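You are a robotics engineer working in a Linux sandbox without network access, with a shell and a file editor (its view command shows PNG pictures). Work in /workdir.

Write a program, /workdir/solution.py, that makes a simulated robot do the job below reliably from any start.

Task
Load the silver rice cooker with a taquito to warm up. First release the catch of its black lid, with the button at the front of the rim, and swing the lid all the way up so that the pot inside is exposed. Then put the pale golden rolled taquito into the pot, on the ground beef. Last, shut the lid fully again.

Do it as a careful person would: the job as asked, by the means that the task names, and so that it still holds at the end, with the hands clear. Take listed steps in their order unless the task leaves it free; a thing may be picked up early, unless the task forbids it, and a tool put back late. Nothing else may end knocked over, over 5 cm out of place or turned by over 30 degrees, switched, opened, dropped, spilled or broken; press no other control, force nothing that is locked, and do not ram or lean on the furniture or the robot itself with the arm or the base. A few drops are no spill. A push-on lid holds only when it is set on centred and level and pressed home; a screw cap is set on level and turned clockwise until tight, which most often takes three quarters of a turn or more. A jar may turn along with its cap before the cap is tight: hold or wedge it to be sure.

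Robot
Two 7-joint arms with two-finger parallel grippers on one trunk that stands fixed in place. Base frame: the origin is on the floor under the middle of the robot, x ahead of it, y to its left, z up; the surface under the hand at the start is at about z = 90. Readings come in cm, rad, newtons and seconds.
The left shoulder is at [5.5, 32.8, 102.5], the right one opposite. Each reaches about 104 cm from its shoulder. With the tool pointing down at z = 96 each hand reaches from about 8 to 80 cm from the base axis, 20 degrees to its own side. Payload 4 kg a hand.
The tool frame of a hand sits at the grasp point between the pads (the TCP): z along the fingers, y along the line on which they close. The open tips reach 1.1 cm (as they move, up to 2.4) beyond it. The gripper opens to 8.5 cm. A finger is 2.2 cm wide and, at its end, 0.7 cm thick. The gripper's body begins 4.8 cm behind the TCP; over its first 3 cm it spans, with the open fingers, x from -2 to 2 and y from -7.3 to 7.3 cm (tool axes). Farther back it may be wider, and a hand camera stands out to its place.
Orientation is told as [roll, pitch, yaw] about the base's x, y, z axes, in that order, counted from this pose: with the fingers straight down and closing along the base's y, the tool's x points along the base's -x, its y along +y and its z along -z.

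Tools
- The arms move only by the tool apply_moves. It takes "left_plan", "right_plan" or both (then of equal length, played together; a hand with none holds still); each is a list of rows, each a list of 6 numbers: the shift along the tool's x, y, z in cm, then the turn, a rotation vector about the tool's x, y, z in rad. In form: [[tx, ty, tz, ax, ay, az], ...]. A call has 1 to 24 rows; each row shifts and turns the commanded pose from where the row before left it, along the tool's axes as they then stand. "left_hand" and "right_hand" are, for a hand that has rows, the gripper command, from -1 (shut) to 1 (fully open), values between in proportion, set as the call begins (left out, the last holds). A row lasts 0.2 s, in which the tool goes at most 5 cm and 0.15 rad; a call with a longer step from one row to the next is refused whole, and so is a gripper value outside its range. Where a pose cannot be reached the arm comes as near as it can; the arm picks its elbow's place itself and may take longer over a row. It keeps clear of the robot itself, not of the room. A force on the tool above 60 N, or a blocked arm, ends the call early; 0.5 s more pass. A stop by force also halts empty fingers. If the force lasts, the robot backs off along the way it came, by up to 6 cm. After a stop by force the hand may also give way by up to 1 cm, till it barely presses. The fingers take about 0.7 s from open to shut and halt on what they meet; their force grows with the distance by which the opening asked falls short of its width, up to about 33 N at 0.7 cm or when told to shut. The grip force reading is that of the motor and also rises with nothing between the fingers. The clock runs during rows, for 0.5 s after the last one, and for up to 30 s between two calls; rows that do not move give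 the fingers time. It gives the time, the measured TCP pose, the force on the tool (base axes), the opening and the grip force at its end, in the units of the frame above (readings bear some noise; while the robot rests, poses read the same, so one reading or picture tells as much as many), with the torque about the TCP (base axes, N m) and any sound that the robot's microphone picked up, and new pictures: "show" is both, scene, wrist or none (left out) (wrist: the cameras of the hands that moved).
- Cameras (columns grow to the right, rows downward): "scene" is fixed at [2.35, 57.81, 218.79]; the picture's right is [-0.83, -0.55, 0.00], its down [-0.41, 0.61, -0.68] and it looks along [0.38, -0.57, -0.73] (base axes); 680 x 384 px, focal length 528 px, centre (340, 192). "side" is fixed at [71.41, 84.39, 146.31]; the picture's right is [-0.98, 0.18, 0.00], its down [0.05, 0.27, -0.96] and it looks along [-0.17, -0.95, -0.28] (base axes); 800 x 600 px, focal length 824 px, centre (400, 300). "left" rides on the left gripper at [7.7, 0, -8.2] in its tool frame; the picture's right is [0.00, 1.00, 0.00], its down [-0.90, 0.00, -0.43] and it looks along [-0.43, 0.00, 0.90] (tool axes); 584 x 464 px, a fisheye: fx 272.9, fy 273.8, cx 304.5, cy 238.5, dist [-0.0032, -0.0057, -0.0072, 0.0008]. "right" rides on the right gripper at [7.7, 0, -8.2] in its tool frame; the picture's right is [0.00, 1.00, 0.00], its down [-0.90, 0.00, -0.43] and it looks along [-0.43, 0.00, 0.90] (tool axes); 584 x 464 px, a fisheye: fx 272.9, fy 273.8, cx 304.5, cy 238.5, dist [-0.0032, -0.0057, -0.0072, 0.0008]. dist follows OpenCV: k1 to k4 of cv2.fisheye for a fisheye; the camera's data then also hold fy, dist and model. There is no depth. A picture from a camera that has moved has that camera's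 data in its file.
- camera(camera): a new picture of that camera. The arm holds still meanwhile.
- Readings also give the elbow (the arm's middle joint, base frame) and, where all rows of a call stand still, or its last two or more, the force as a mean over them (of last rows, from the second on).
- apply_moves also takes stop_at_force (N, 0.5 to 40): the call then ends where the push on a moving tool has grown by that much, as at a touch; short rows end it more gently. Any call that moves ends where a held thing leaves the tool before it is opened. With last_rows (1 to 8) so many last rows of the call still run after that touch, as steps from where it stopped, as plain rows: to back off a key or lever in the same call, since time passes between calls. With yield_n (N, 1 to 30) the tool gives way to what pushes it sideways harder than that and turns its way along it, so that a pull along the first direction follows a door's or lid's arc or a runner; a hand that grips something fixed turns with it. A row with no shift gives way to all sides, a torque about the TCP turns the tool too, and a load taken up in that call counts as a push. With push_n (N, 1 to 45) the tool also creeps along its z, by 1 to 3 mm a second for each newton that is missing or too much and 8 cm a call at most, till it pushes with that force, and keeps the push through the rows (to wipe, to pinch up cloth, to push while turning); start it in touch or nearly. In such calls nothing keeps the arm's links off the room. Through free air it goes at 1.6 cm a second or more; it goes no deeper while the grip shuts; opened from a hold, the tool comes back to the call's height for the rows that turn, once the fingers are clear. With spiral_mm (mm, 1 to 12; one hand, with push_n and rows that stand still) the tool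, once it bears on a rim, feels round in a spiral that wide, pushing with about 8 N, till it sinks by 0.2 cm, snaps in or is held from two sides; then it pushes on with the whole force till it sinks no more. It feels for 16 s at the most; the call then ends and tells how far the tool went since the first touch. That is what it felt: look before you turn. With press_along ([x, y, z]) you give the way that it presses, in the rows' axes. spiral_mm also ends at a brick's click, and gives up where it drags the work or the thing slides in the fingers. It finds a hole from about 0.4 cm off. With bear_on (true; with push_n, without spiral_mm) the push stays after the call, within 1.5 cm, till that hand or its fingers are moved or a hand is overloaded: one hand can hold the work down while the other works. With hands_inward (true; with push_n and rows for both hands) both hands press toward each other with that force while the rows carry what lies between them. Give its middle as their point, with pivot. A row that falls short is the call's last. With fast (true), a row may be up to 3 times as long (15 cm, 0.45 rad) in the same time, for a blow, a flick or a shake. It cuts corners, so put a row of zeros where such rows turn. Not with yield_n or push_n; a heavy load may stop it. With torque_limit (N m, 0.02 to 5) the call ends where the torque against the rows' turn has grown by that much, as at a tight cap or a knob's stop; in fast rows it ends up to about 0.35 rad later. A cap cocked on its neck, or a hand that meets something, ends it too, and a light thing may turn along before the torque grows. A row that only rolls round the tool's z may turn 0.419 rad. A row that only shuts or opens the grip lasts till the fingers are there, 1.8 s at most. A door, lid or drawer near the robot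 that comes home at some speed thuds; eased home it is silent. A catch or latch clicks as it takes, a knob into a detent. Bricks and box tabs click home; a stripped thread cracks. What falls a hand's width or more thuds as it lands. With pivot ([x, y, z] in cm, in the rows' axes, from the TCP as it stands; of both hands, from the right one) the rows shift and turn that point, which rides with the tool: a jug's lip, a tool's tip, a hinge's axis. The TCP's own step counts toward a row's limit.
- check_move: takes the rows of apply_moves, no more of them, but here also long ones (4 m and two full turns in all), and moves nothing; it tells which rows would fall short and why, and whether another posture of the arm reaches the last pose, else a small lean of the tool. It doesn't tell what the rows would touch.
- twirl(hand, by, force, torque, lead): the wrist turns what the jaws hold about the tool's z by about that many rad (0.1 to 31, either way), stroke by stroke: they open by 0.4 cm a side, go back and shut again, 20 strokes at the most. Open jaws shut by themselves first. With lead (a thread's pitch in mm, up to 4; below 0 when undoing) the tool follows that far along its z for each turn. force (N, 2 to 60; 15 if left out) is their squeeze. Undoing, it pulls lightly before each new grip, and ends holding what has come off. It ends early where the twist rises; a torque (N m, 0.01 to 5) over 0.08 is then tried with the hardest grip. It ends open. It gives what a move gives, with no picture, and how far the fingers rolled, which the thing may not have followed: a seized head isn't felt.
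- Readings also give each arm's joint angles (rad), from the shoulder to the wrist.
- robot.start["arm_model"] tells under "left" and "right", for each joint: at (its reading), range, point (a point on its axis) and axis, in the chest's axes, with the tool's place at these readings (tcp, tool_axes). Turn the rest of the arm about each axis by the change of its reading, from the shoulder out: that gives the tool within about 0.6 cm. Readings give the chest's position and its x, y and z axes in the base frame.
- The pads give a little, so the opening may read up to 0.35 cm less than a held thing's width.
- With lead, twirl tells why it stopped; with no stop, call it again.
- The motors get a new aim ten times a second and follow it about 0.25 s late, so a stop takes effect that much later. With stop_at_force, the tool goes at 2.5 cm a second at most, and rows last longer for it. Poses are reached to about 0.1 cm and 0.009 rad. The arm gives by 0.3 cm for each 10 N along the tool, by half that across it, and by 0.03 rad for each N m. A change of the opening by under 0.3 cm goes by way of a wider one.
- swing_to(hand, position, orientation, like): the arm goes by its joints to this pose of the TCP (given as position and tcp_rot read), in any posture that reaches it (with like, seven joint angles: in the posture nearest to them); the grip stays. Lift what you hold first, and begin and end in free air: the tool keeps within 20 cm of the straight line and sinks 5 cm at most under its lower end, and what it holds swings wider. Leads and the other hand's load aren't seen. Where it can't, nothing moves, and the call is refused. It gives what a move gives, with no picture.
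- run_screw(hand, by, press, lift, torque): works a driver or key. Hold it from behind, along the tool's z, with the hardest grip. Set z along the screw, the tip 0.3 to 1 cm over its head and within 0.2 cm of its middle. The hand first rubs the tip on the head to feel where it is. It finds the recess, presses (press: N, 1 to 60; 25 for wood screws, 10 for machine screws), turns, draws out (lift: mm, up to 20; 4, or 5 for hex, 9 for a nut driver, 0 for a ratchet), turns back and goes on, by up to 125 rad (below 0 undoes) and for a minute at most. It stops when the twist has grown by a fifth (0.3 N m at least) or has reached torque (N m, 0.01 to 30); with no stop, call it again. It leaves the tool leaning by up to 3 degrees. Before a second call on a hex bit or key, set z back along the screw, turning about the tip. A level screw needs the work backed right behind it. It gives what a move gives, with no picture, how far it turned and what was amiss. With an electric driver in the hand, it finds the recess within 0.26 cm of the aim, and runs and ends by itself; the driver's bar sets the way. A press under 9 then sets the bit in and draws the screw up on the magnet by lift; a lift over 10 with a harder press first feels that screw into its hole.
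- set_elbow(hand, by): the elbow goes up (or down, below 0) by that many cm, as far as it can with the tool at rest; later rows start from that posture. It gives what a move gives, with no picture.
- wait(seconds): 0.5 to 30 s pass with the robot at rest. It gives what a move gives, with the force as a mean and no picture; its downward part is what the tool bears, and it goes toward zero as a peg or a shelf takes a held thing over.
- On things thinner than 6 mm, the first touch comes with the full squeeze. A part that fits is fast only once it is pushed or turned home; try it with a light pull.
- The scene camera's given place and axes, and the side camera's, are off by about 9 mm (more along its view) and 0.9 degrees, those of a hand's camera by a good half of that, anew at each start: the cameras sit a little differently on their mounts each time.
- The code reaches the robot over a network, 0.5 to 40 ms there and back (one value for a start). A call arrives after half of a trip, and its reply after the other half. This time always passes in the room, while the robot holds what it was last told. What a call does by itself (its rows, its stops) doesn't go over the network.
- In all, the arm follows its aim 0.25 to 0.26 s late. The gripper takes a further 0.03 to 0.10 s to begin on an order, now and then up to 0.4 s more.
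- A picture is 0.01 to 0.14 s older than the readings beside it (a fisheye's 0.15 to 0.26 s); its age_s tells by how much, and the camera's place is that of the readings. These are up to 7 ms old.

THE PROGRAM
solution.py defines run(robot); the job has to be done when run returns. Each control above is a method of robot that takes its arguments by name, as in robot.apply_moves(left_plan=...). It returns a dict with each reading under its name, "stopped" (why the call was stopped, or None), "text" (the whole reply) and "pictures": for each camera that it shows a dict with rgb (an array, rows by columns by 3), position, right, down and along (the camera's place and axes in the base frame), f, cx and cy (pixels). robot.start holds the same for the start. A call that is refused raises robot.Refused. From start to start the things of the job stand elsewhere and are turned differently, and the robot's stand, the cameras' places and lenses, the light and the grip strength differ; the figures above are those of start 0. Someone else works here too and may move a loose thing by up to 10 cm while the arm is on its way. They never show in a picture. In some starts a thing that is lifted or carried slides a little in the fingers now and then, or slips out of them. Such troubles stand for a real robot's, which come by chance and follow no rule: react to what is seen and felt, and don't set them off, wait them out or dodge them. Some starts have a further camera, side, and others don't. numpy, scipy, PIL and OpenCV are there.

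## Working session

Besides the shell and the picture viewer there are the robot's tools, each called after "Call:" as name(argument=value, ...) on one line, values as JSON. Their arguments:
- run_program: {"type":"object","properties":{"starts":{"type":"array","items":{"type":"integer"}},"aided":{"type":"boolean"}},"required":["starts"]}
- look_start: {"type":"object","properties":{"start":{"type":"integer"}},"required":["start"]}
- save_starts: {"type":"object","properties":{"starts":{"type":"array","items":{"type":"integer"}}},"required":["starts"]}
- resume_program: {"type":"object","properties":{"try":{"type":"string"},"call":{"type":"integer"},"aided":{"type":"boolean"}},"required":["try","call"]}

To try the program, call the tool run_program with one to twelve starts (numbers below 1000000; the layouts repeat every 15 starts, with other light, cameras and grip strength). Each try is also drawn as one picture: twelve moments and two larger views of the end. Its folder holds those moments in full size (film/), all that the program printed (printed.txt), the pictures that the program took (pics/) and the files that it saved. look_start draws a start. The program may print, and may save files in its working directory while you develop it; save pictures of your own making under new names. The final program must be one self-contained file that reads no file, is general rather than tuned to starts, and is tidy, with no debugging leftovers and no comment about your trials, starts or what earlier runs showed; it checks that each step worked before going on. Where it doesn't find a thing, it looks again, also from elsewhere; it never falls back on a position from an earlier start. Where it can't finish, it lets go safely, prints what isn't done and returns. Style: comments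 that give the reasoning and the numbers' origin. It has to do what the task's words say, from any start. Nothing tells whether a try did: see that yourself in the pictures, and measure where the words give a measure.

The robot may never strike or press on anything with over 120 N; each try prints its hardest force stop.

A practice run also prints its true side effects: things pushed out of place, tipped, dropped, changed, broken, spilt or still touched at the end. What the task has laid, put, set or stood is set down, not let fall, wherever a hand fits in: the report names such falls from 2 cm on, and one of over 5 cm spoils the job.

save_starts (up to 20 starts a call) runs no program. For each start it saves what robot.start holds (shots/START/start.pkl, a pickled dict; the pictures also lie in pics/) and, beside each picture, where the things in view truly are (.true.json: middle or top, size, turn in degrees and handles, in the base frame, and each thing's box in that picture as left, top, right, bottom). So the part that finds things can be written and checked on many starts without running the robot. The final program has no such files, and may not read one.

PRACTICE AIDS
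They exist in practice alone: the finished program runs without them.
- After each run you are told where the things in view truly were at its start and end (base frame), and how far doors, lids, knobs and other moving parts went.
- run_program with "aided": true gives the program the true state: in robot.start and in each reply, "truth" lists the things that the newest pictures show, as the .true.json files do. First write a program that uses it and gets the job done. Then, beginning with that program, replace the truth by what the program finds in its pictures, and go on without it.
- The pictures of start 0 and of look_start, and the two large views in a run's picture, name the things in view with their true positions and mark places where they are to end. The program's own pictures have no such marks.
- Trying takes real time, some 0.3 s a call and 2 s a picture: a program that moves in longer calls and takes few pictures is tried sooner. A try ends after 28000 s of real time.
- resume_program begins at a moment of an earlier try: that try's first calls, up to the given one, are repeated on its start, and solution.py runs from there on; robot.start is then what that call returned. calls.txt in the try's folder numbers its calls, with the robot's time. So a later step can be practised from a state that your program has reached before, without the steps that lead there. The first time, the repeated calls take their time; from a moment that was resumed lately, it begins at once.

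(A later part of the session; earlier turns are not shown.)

```bash
cd /workdir; cmp dev/main.py solution.py && echo same; wc -l solution.py; ls runs | tail -15; cat solution.py
```

```text
same
897 solution.py
026_start217
026_start218
026_start219
027_start309
027_start310
027_start311
027_start312
027_start313
027_start314
027_start315
027_start316
027_start317
027_start318
027_start319
027_start320
"""Load the rice cooker with the taquito: open the lid, lay the taquito on the beef, shut the lid.

The left hand looks, presses the button and carries the taquito; the right hand shuts the lid
while the left camera watches. Lengths are in cm, angles in rad, places in the base frame.
"""
from collections import namedtuple
from contextlib import suppress
from functools import cached_property
from itertools import combinations, product

import cv2
import numpy as np
from scipy.ndimage import map_coordinates
from scipy.optimize import least_squares
from scipy.spatial.transform import Rotation

rad = np.radians
UP = np.array([0.0, 0.0, 1.0])
COUNTER_Z = 90.0                        # given with the robot

# The cooker's shape, measured from pictures. Pairs are (distance from its axis, height).
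WALL_FOOT = (10.55, COUNTER_Z + 1.2)    # lower edge of the silver wall
WALL_TOP = (10.9, COUNTER_Z + 12.9)     # where the black rim covers the wall
BUTTON = (11.55, COUNTER_Z + 12.8)      # middle of the release button's face
HINGE = (10.8, COUNTER_Z + 15.7)        # opposite the button
BUTTON_HALF = (2.05, 1.15)              # half its width and height
RIM_Z = COUNTER_Z + 16.3
BEEF_Z = COUNTER_Z + 12.6               # the top of its lumps
POT_RADIUS = 8.7
LID_RADIUS = 10.9                       # also the way from the hinge to the lid's middle
LID_THICKNESS = 4.4
PLATE_RADIUS = 9.35                     # the light plate and seal inside the black lid
LID_UP = rad(91)                        # the hinge's stop

TAQUITO_HALF = 5.8                      # it is a roll 11.6 long and 1.9 thick
TAQUITO_RADIUS = 0.95


class Failed(Exception):
    """A step can't be finished."""


class Slipped(Exception):
    """The taquito is no longer in the fingers."""


def flat(heading):
    """The level unit vector(s) with this heading."""
    return np.stack([np.cos(heading), np.sin(heading), np.zeros_like(heading, float)], -1)


def bearing(vector):
    return np.arctan2(vector[..., 1], vector[..., 0])


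def wrap(angle, period=2 * np.pi):
    return (angle + period / 2) % period - period / 2


def ramp(value, zero, one):
    """A soft threshold: 0 at `zero`, 1 at `one`."""
    return np.clip((value - zero) / (one - zero), 0, 1)


def around(middle, reach, step):
    return middle + np.arange(-reach, reach + step / 2, step)


def best_of(score, *ranges):
    """The point of the grid spanned by the ranges that scores highest, and its score."""
    grid = [g.ravel() for g in np.meshgrid(*ranges)]
    scores = score(*grid)
    k = np.argmax(scores)
    return [g[k] for g in grid], scores[k]


def patch(middle, heading, along, across):
    """A level grid of points about `middle`, with these offsets along and across the heading."""
    along, across = (g.reshape(-1, 1) for g in np.meshgrid(along, across))
    return (middle[..., None, :] + along * flat(heading)[..., None, :]
            + across * flat(heading + np.pi / 2)[..., None, :])


# ------------------------------------------------------------------------------------ seeing

class View:
    """A fisheye picture of the hand camera.

    `mount` corrects the camera's given pose (shift and turn, in its own axes). Colours are taken
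    relative to that of the green `counter`, which cancels the camera's cast and brightness.
    `fingers` holds the corners of a box round each fingertip.
    """

    def __init__(self, picture, mount, counter=None, fingers=()):
        self.picture, self.counter, self.fingers = picture, counter, fingers
        axes = np.column_stack([picture['right'], picture['down'], picture['along']])
        self.eye = np.asarray(picture['position']) + axes @ mount[:3]
        self.axes = axes @ Rotation.from_rotvec(mount[3:]).as_matrix()
        self.focal = np.array([picture['f'], picture['fy']])
        self.centre = np.array([picture['cx'], picture['cy']])

    def stretch(self, angle):
        """OpenCV's fisheye model: the radius in the picture over the angle off the axis."""
        return np.polyval([*self.picture['dist'][::-1], 1], angle ** 2)

    def pixels(self, points):
        local = (points - self.eye) @ self.axes
        off = np.maximum(np.hypot(local[..., 0], local[..., 1]), 1e-9)
        angle = np.minimum(np.arctan2(off, local[..., 2]), np.pi / 2)
        scale = angle * self.stretch(angle) / off
        return self.centre + self.focal * local[..., :2] * scale[..., None]

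    def on_counter(self, pixels):
        """Where the rays of these pixels meet the counter's plane."""
        xy = (pixels - self.centre) / self.focal
        angle = radius = np.maximum(np.hypot(*xy.T), 1e-9)
        for _ in range(6):
            angle = radius / self.stretch(angle)
        rays = np.column_stack([xy * (np.sin(angle) / radius)[:, None], np.cos(angle)]) @ self.axes.T
        return self.eye + rays * ((COUNTER_Z - self.eye[2]) / rays[:, 2:])

    def sample(self, image, points):
        """The image's values where these points appear (0 outside the picture)."""
        pixels = self.pixels(points)
        return map_coordinates(image, [pixels[..., 1], pixels[..., 0]], order=1)

    @cached_property
    def colour(self):
        """Logs of red over green, of blue over green and of green; all are 0 on the counter.

        Measured (red, blue): the counter 0 +- 0.05 in each; grey things 0.1, 0.15; the taquito
        0.2 to 0.45, -0.1 to -0.45; the beef 0.6, -0.6. The 5 calms the grain in dark places.
        """
        r, g, b = np.log((self.picture['rgb'] + 5.0) / (self.counter + 5)).transpose(2, 0, 1)
        return r - g, b - g, g

    @cached_property
    def golden(self):
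        """How much each pixel looks like the taquito: warmer than the counter, paler than the beef.

        Strong light bleaches it to white. Then it is at the top of the camera's range, or at least
        outshines the counter round it, whose specks vary by a quarter. The light grey finger pads
        pass for that too, and are blanked.
        """
        red, _, light = self.colour
        warm = ramp(red, 0.06, 0.12) * ramp(light + red, -0.7, -0.35)
        reds = np.ascontiguousarray(self.picture['rgb'][..., 0])
        # The window is over three times as wide as the roll gets in the picture.
        surround = np.maximum(cv2.medianBlur(reds, 151), self.counter[0])
        bleached = np.maximum(ramp(reds, 235.0, 250.0), ramp(reds / surround, 1.25, 1.4))
        golden = np.maximum(warm, bleached) * ramp(red, 0.58, 0.48)
        for corners in self.fingers:
            cv2.fillConvexPoly(golden, cv2.convexHull(np.int32(self.pixels(corners))), 0)
        return golden

    def lighter(self, these, those):
        """How much lighter these points look than those (-1 to 1), as a mean over the last axis."""
        light = self.colour[2]
        return np.tanh(self.sample(light, these) - self.sample(light, those)).mean(-1)


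def fit_mount(pictures):
    """The error of the hand camera's given pose, or None if the pictures don't tell it.

    A speck of the marbled counter must land on the same spot of the counter's plane from every
    picture. Pictures from different headings and heights fix all six numbers.
    """
    sift, specks, pairs = cv2.SIFT_create(1500, contrastThreshold=0.01), [], []
    for picture in pictures:
        keys, looks = sift.detectAndCompute(np.ascontiguousarray(picture['rgb'][..., 1]), None)
        if len(keys) >= 50:
            pixels = np.array([key.pt for key in keys])
            specks.append((picture, pixels, looks, View(picture, np.zeros(6)).on_counter(pixels)))
    for (one, pixels1, looks1, spots1), (two, pixels2, looks2, spots2) in combinations(specks, 2):
        # The given pose is good enough to rule out partners more than 6 cm away.
        near = (np.linalg.norm(spots1[:, None] - spots2, axis=2) < 6).astype(np.uint8)
        clear = [m[0] for m in cv2.BFMatcher().knnMatch(looks1, looks2, 2, mask=near)
                 if len(m) == 2 and m[0].distance < 0.6 * m[1].distance]
        if len(clear) >= 30:
            pairs.append((one, pixels1[[m.queryIdx for m in clear]],
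                          two, pixels2[[m.trainIdx for m in clear]]))
    if len(pairs) < 3:
        return None

    def misses(mount):
        return np.concatenate([View(one, mount).on_counter(a) - View(two, mount).on_counter(b)
                               for one, a, two, b in pairs])[:, :2].ravel()

    mount = np.zeros(6)
    for loss in ('soft_l1', 'cauchy'):  # specks on things above the counter are outliers
        mount = least_squares(misses, mount, loss=loss, f_scale=0.1, x_scale='jac').x
    # A pixel covers about 0.15 cm of the counter, and a right fit misses by less than that.
    return mount if np.median(abs(misses(mount))) < 0.1 else None


class Cooker(namedtuple('Cooker', 'x y heading')):
    """The cooker's axis, and the heading from its button to its hinge."""

    def point(self, back, z, right=0.0):
        """A point `back` behind the axis (toward the hinge) and `right` beside it, at height z."""
        return (np.array([self.x, self.y, 0.0]) + np.multiply.outer(z, UP)
                + np.multiply.outer(back, flat(self.heading))
                + np.multiply.outer(right, flat(self.heading - np.pi / 2)))

    def lid_point(self, angle, along, above=0.0, right=0.0):
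        """A point of the lid at this opening angle: `along` from the hinge, `above` its underside."""
        cos, sin = np.cos(angle), np.sin(angle)
        return self.point(HINGE[0] - along * cos + above * sin, HINGE[1] + along * sin + above * cos, right)

    def distance(self, points):
        """How far these points lie from the axis."""
        return np.hypot(points[..., 0] - self.x, points[..., 1] - self.y)

    def touches(self, points):
        """Whether any of these points is within 0.7 cm of the cooker's wall or of its raised lid."""
        distance, z = self.distance(points), points[..., 2]
        back = (points - self.point(0, 0)) @ flat(self.heading)
        wall = (z < RIM_Z + 0.7) & (distance > POT_RADIUS - 0.7) & (distance < BUTTON[0] + 0.7)
        lid = (back > HINGE[0] - 0.7) & (distance < 2 * LID_RADIUS) & (z < HINGE[1] + 2 * LID_RADIUS + 0.7)
        return (wall | lid).any()


def find_cooker(view):
    """The cooker in this view, lid open or shut, or None."""
    red, blue, light = view.colour
    silver = ramp(red + blue, 0.05, 0.13) * ramp(abs(red - blue), 0.4, 0.3) * ramp(light, -0.8, -0.5)
    black = ramp(light + np.maximum(red, 0), -0.2, -0.6)

    def arc(x, y, edge, rise):
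        """Points `rise` above an edge of a cooker at (x, y), on the side that faces the camera."""
        middle = np.stack([x, y, np.full_like(x, edge[1] + rise)], -1)
        facing = bearing(view.eye - middle)[:, None] + rad(np.linspace(-50, 50, 21))
        return middle[:, None] + edge[0] * flat(facing)

    def bands(x, y):
        """A black rim over a silver wall that ends above the counter."""
        return np.prod([view.sample(image, arc(x, y, edge, rise)) for image, edge, rise in (
            (black, WALL_TOP, 1.3), (silver, WALL_TOP, -1.5),
            (silver, WALL_FOOT, 2), (1 - silver, WALL_FOOT, -2.5))], 0).mean(-1)

    def edges(x, y):
        """The wall is lighter than what lies just over its top and just under its foot."""
        return sum(view.lighter(arc(x, y, edge, inward * gap), arc(x, y, edge, -inward * gap))
                   for edge, inward in ((WALL_TOP, -1), (WALL_FOOT, 1)) for gap in (0.15, 0.35))

    # The first grid covers the counter as far as the arms reach.
    (x, y), likeness = best_of(bands, np.arange(35.0, 100.0), np.arange(-45.0, 50.0))
    (x, y), _ = best_of(edges, around(x, 2.5, 0.2), around(y, 2.5, 0.2))
    (x, y), _ = best_of(edges, around(x, 0.3, 0.05), around(y, 0.3, 0.05))

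    def notch(headings):
        """The button's lower half is a black notch in the wall; the weakest of its edges counts."""
        def face(across, z):
            return patch(np.array([x, y, z]), headings, -BUTTON[0], across)
        half, foot = BUTTON_HALF[0], BUTTON[1] - BUTTON_HALF[1]
        gaps, across = np.array([0.15, 0.3, 0.45]), [-1.2, 0, 1.2]
        sides = [view.lighter(face(s * (half + gaps), foot + 0.5), face(s * (half - gaps), foot + 0.5))
                 for s in (-1, 1)]
        return np.min([*sides, view.lighter(face(across, foot - 0.6), face(across, foot + 0.6))], 0)

    away = bearing(np.array([x, y, 0]) - view.eye)
    (heading,), contrast = best_of(notch, around(away, rad(60), rad(0.2)))
    # Black on silver is a contrast of about 0.8, and most of the arc should show the bands.
    return Cooker(x, y, heading) if likeness > 0.3 and contrast > 0.5 else None


def lid_angle(view, cooker):
    """How far the lid stands open, by the outline of its light inner plate; None if that is hidden."""
    turn = rad(np.arange(0, 360, 6))

    def outline(angles):
        def circle(radius):
            along, right = LID_RADIUS + radius * np.cos(turn), radius * np.sin(turn)
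            return cooker.lid_point(angles[:, None], along, 0.3, right)
        return np.mean([view.lighter(circle(PLATE_RADIUS - gap), circle(PLATE_RADIUS + gap))
                        for gap in (0.25, 0.5, 0.75)], 0)

    (angle,), contrast = best_of(outline, rad(np.arange(30, 105, 0.5)))
    return angle if contrast > 0.3 else None


def pot_in_sight(view, cooker):
    """The share of the pot's mouth in which its warm colours show rather than the black lid."""
    offsets = around(0, POT_RADIUS, 0.2)
    mouth = patch(cooker.point(0, RIM_Z), 0.0, offsets, offsets)
    red, blue, light = view.colour
    warm = ramp(red - blue, 0.35, 0.5) * ramp(light + red, -1.0, -0.7)
    return view.sample(warm, mouth[cooker.distance(mouth) < POT_RADIUS]).mean()


class Taquito(namedtuple('Taquito', 'middle heading score')):
    """Where the taquito lies, and how well it was recognised (1 if clear on all sides)."""

    @property
    def on_beef(self):
        return self.middle[2] > BEEF_Z

    @property
    def ends(self):
        return patch(self.middle, self.heading, [-TAQUITO_HALF, TAQUITO_HALF], 0)

    def lies_like(self, other):
        """Whether two sightings differ so little that one plan for the grasp serves both."""
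        return (np.linalg.norm(self.middle - other.middle) < 2.5
                and abs(wrap(self.heading - other.heading, np.pi)) < rad(12))


def find_taquito(view, cooker, near, reach):
    """The taquito within `reach` of `near` and at that height (on the counter or the beef), or None.

    It is a golden bar of the right size with bare counter, or darker beef, all round it.
    """
    red, blue, light = view.colour
    spots = patch(np.asarray(near, float), 0.0, around(0, reach, 0.6), around(0, reach, 0.6))
< truncated lines 333-627 >
...n_lid(self):
        self.face_cooker()
        # The button gives at about 3 N; from about 25 N on the cooker would tip.
        for force in (7, 10, 13):
            self.press_button(force)
            view = self.face_cooker()
            if pot_in_sight(view, self.cooker) > 0.2:       # half of it or more shows when open
                break
        else:
            raise Failed("the lid doesn't come open")
        angle = lid_angle(view, self.cooker) or rad(45)
        if angle < LID_UP - rad(7):                         # the angle is seen to within 4 degrees
            self.raise_lid(angle)

    def press_button(self, force):
        """Press with the shut fingertips; the lid's spring then swings it up."""
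        # At this tilt the hand clears the counter, and the tips' upper edge, 1 cm up, leads.
        on_it = Pose(self.cooker.point(-BUTTON[0], BUTTON[1] - 1), self.cooker.heading, rad(70))
        on_it = on_it.shifted(along_fingers=-TIP)
        self.left.go(on_it.shifted(ahead=-2), opening=0)
        self.left.feel(on_it.shifted(ahead=1), touch=force, step=0.3)
        self.left.go(on_it.shifted(ahead=-6))

    def raise_lid(self, angle):
        """Push a lid that has stuck on its way up to the hinge's stop, near its edge and lightly."""
        way = [Pose(self.cooker.lid_point(a, 2 * LID_RADIUS - 3), self.cooker.heading, rad(85))
               .shifted(along_fingers=-TIP) for a in np.linspace(angle - rad(12), LID_UP + rad(2), 8)]
        self.left.go(way[0].shifted(ahead=-10), way[0], opening=0)
        self.left.feel(*way[1:], touch=4, step=0.5)
        short = self.left.gap(way[-1])
        self.left.go(self.left.pose.shifted(ahead=-12))
        if short > 2.5:
            raise Failed("the lid doesn't go all the way up")

    # ---- loading

    def load(self):
        """Go on till the taquito is seen lying in the pot, clear of the rim."""
        for attempt in range(8):
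            taquito = self.look_in_pot() if self.maybe_in_pot else None
            if taquito is None:
                if self.laid_unseen:    # held till it was let go in the pot, it can be nowhere else
                    return
                taquito = self.seek_on_counter(attempt)
            self.maybe_in_pot, self.laid_unseen = taquito.on_beef, False
            # From the slanting view, an end that is propped on the pot's wall seems to be at
            # the wall or up to 0.7 beyond it, and so does one that lies flat against it.
            beyond_wall = self.cooker.distance(taquito.ends).max() - POT_RADIUS
            if taquito.on_beef and beyond_wall < -0.4:
                return
            grasp = self.plan_grasp(taquito)
            if grasp is None:
                if taquito.on_beef and beyond_wall < 0.7:
                    return              # the lid will tell whether it is in the way
                raise Failed('the taquito lies where the hand cannot take it')
            try:
                if taquito.on_beef:
                    self.move_to_middle(grasp)
                elif self.pick_up(taquito, grasp):
                    self.lay(self.carry_to_pot())
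            except Slipped as trouble:
                print(f'Looking for it again: {trouble}.')
                self.left.follow(self.left.pose.shifted(up=max(0, OVER_RIM_Z - self.left.pose.position[2])))
        raise Failed("the taquito couldn't be laid in the pot")

    def look_in_pot(self):
        """The taquito on the beef, or None. The camera looks in past fingers that stay over the rim."""
        cooker = self.cooker
        for back, right, turn, tilt in ((-10, 0, 0, 45), (-12, 4, 20, 50), (-12, -4, -20, 50)):
            pose = Pose(cooker.point(back, RIM_Z + 7, right), cooker.heading + rad(turn), rad(tilt))
            middle = cooker.point(0, BEEF_Z + TAQUITO_RADIUS)
            taquito = find_taquito(self.look_from(pose), cooker, middle, POT_RADIUS)
            if taquito:
                return taquito
        return None

    def seek_on_counter(self, attempt):
        """The first clear sighting, or else the best; each attempt begins at another lookout."""
        sightings = []
        for k in range(len(LOOKOUTS)):
            view = self.look_from(LOOKOUTS[(attempt + k) % len(LOOKOUTS)])
            # 45 cm round this spot is all the counter that the arm reaches.
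            taquito = find_taquito(view, self.cooker, (55, 0, COUNTER_Z + TAQUITO_RADIUS), 45)
            if taquito and taquito.score > 0.8:
                return taquito
            sightings += [taquito] if taquito else []
        if not sightings:
            raise Failed('the taquito is not to be seen')
        return max(sightings, key=lambda seen: seen.score)

    def plan_grasp(self, taquito):
        """A grasp that the arm reaches and that keeps the hand off the cooker, or None.

        The hand points along the taquito, best away from the shoulder. If need be it stands askew
        by up to 20 degrees: the closing fingers then turn the taquito into line.
        """
        # In the pot the hand has to come from the front, between the cooker's neighbours.
        best = self.cooker.heading if taquito.on_beef else bearing(taquito.middle - SHOULDER)
        most = rad(35) if taquito.on_beef else np.pi
        options = [(wrap(taquito.heading - best, np.pi) + flip + askew, askew)
                   for flip in (0, -np.pi, np.pi) for askew in rad([0, -10, 10, -20, 20])]
        for turn, _ in sorted(options, key=lambda option: abs(option[0]) + 4 * abs(option[1])):
            grasp = grasp_of(taquito, best + turn)
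            way = [grasp.shifted(*offset) for offset in (INTO_POT if taquito.on_beef else HOVER)] + [grasp]
            swept = np.array([pose.carry(HAND_POINTS) for pose in path([self.left.pose, *way], 1, 0.1)])
            if abs(turn) <= most and not self.cooker.touches(swept) and self.left.can_follow(way):
                return grasp
        return None

    def take_hold(self):
        """Shut the fingers; if they haven't got the taquito, open them, lift them and give False."""
        self.left.grip(GRIP_OPENING)
        if self.left.holds_taquito():
            self.left.loaded, self.picked_at = True, self.left.pose
        else:
            self.left.grip(PICK_OPENING)
            self.left.follow(self.left.pose.shifted(up=8))
        return self.left.loaded

    def pick_up(self, taquito, grasp):
        """Take the taquito up from the counter; False if it was missed."""
        left, grasp = self.left, self.hover(taquito, grasp)
        if grasp is None:
            left.follow(left.pose.shifted(up=6))
            return False
        # Feel for the counter, so that the pads reach as far under the roll's middle as they can.
        left.go(grasp.shifted(up=1.2))
        left.feel(grasp.shifted(up=-1.2), touch=3, step=0.2)
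        if left.pose.position[2] > grasp.position[2] + 0.7:     # a finger stands on something
            left.follow(left.pose.shifted(up=8))
            return False
        left.go(left.pose.shifted(up=0.3))                      # the tips come forward as they close
        if not self.take_hold():
            return False
        # Within 25 cm of the cooker's axis the way on might cross its rim.
        near_cooker = self.cooker.distance(left.pose.position) < 25
        left.follow(left.pose.shifted(up=OVER_RIM_Z - left.pose.position[2] if near_cooker else 6))
        return True

    def hover(self, taquito, grasp):
        """Look twice on the way down, as someone may move it; the mended grasp, or None if it is off."""
        for offset in HOVER:
            self.left.follow(grasp.shifted(*offset), opening=PICK_OPENING)
            seen = find_taquito(self.look(), self.cooker, taquito.middle, 4)
            if not (seen and seen.lies_like(taquito)):
                return None
            grasp = grasp_of(seen, grasp.heading + wrap(seen.heading - taquito.heading, np.pi))
            taquito = seen
        return grasp if self.left.can_follow([grasp]) else None

    def move_to_middle(self, grasp):
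        """Take a taquito that has slipped onto the pot's wall or rim, and lay it anew.

        The fingers stop short of the beef, or where the palm meets the roll's raised end.
        """
        self.left.go(*[grasp.shifted(*offset) for offset in INTO_POT], opening=PICK_OPENING)
        self.left.feel(grasp.shifted(up=0.5), touch=3)
        if self.take_hold():
            self.left.follow(self.left.pose.shifted(up=1.5))
            self.lay(GRIP_AHEAD)

    def carry_to_pot(self):
        """Carry the taquito over the rim; how far its middle is ahead of the TCP."""
        for _ in range(3):
            # Stop 28 cm short of the axis and 30 degrees to the right of the front. There the
            # taquito shows against bare counter, with the cooker beside it.
            before = self.cooker
            self.left.go(Pose(before.point(-24, OVER_RIM_Z, 14), before.heading, CARRY_TILT))
            view, held = self.look(), self.left.pose.shifted(up=-GRIP_DEPTH)
            ahead = front_end(view, held.position, held.heading) - TAQUITO_HALF
            # It has 2.9 cm to spare at either end in the pot. One that has swung in the fingers
            # also seems longer or shorter.
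            if abs(ahead - GRIP_AHEAD) > 1.5:
                self.put_back()
                raise Slipped('the taquito sat badly in the fingers')
            seen = find_cooker(view) or before
            moved = before.distance(seen.point(0, 0))
            if moved > 0.8:             # else keep what was seen from the front, which is finer
                self.cooker = seen
            if moved < 3:
                break
        # Come down as soon as the near end has passed the rim: high over the pot the reach ends.
        self.maybe_in_pot = True
        self.left.go(Pose(self.cooker.point(-ahead - 1.8, OVER_RIM_Z), self.cooker.heading, CARRY_TILT))
        return ahead

    def lay(self, ahead):
        """Set the taquito down in the middle of the pot and draw out the way the hand came.

        The beef is loose, and a roll that is pressed into it goes on sinking. So the fingers open
        when its underside is 0.5 over the lumps, or at a touch before that.
        """
        z = BEEF_Z + 0.5 + TAQUITO_RADIUS + GRIP_DEPTH
        down = Pose(self.cooker.point(-ahead, z), self.cooker.heading, CARRY_TILT)
        self.left.go(down.shifted(up=1.5))
        for _ in range(2):              # so light a touch may be noise, if it comes at once
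            self.left.feel(down, touch=1.5, step=0.2)
            if self.left.pose.position[2] < z + 0.8:
                break
        self.let_go()
        self.laid_unseen = True
        self.left.follow(down.shifted(-1.3, 5))

    def let_go(self):
        self.left.loaded = False
        self.left.grip(3.6)             # 0.8 cm a side frees it

    def put_back(self):
        """Set the taquito down where it was taken."""
        above = self.picked_at.shifted(up=self.left.pose.position[2] - self.picked_at.position[2])
        self.left.go(above, self.picked_at.shifted(up=3))
        self.left.feel(self.picked_at.shifted(up=-0.2), touch=3, step=0.2)
        self.let_go()
        self.left.follow(self.picked_at.shifted(up=8))

    # ---- shutting

    def shut_lid(self):
        self.face_cooker()              # this also takes the left hand out of the lid's way
        self.right.grip(0)
        # The catch takes at under 8 N. If it hasn't, the spring opens the lid again.
        for force in (8, 12, 16):
            self.swing_lid_down(force)
            view = self.face_cooker()
            # A slit of 9 degrees would show 2 to 3 % of the pot.
            if lid_angle(view, self.cooker) is None and pot_in_sight(view, self.cooker) < 0.008:
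                return
        raise Failed("the lid doesn't stay shut")

    def tips_at(self, angle, above, beside=5.5):
        """The pose that has the right hand's shut fingertips at the lid, coming from the right.

        16.5 from the hinge and 5.5 beside the middle is on the dome, clear of the handle. Nearly
        level fingers pass under the wall cupboard; they tilt down as the lid comes down.
        """
        point = self.cooker.lid_point(angle, 16.5, above, beside)
        pose = Pose(point, self.cooker.heading + rad(80), rad(60) + 0.3 * angle)
        return pose.shifted(along_fingers=-TIP)

    def swing_lid_down(self, force):
        """Reach behind the lid, lead it down and press it home."""
        right, behind = self.right, LID_THICKNESS + 3     # the fingers' links stand out by 1.6
        # These joint angles keep the elbow in front of the trunk, away from the wall.
        right.swing(self.tips_at(LID_UP, -10, 14), like=[0.4, 0.5, 0.7, 1.8, -2.1, 1.3, 2.1])
        self.face_cooker()
        right.go(self.tips_at(LID_UP, -10, 14), self.tips_at(LID_UP, behind, 13))
        if not right.feel(self.tips_at(LID_UP, behind), touch=6, step=2):
            # One even sweep at 15 cm a second: the beef settles for as long as the cooker is jogged.
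            right.follow(*[self.tips_at(rad(a), LID_THICKNESS) for a in range(85, 0, -10)])
            # The last 5 degrees are 1.5 cm, and the arm and the seal give by as much again.
            right.feel(right.pose.shifted(up=-3.5), touch=force, step=0.33)
        right.follow(right.pose.shifted(up=3), right.pose.shifted(up=5, along_fingers=-14))

    def give_up(self):
        """Leave the taquito on something and draw both hands back the way their fingers point."""
        for step in (self.put_down, lambda: self.draw_back(self.left), lambda: self.draw_back(self.right)):
            try:
                step()
            except (Failed, Slipped, self.robot.Refused) as trouble:
                print(f'While letting go: {trouble}.')

    def put_down(self):
        if self.left.loaded and self.cooker.distance(self.left.pose.position) < POT_RADIUS:
            self.lay(GRIP_AHEAD)
        elif self.left.loaded:
            self.put_back()

    @staticmethod
    def draw_back(arm):
        arm.feel(arm.pose.shifted(along_fingers=-8), touch=10, step=2)


def run(robot):
    job = Job(robot)
    steps = [('find the rice cooker', job.survey), ('open the lid', job.open_lid),
             ('lay the taquito on the beef', job.load), ('shut the lid', job.shut_lid)]
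    for k, (_, step) in enumerate(steps):
        try:
            step()
        except (Failed, robot.Refused) as trouble:
            job.give_up()
            print(f"Gave up: {trouble}. Not done: {', '.join(name for name, _ in steps[k:])}.")
            return
    if job.laid_unseen or job.right.heard_thud:
        sign = "it wasn't seen there" if job.laid_unseen else 'there was a thud as the lid came down'
        print(f'The taquito was laid in the pot and the lid is shut, but {sign}: '
              'it may have sunk under the beef.')
    else:
        print('Done: the taquito was laid on the beef and the lid is shut.')
```

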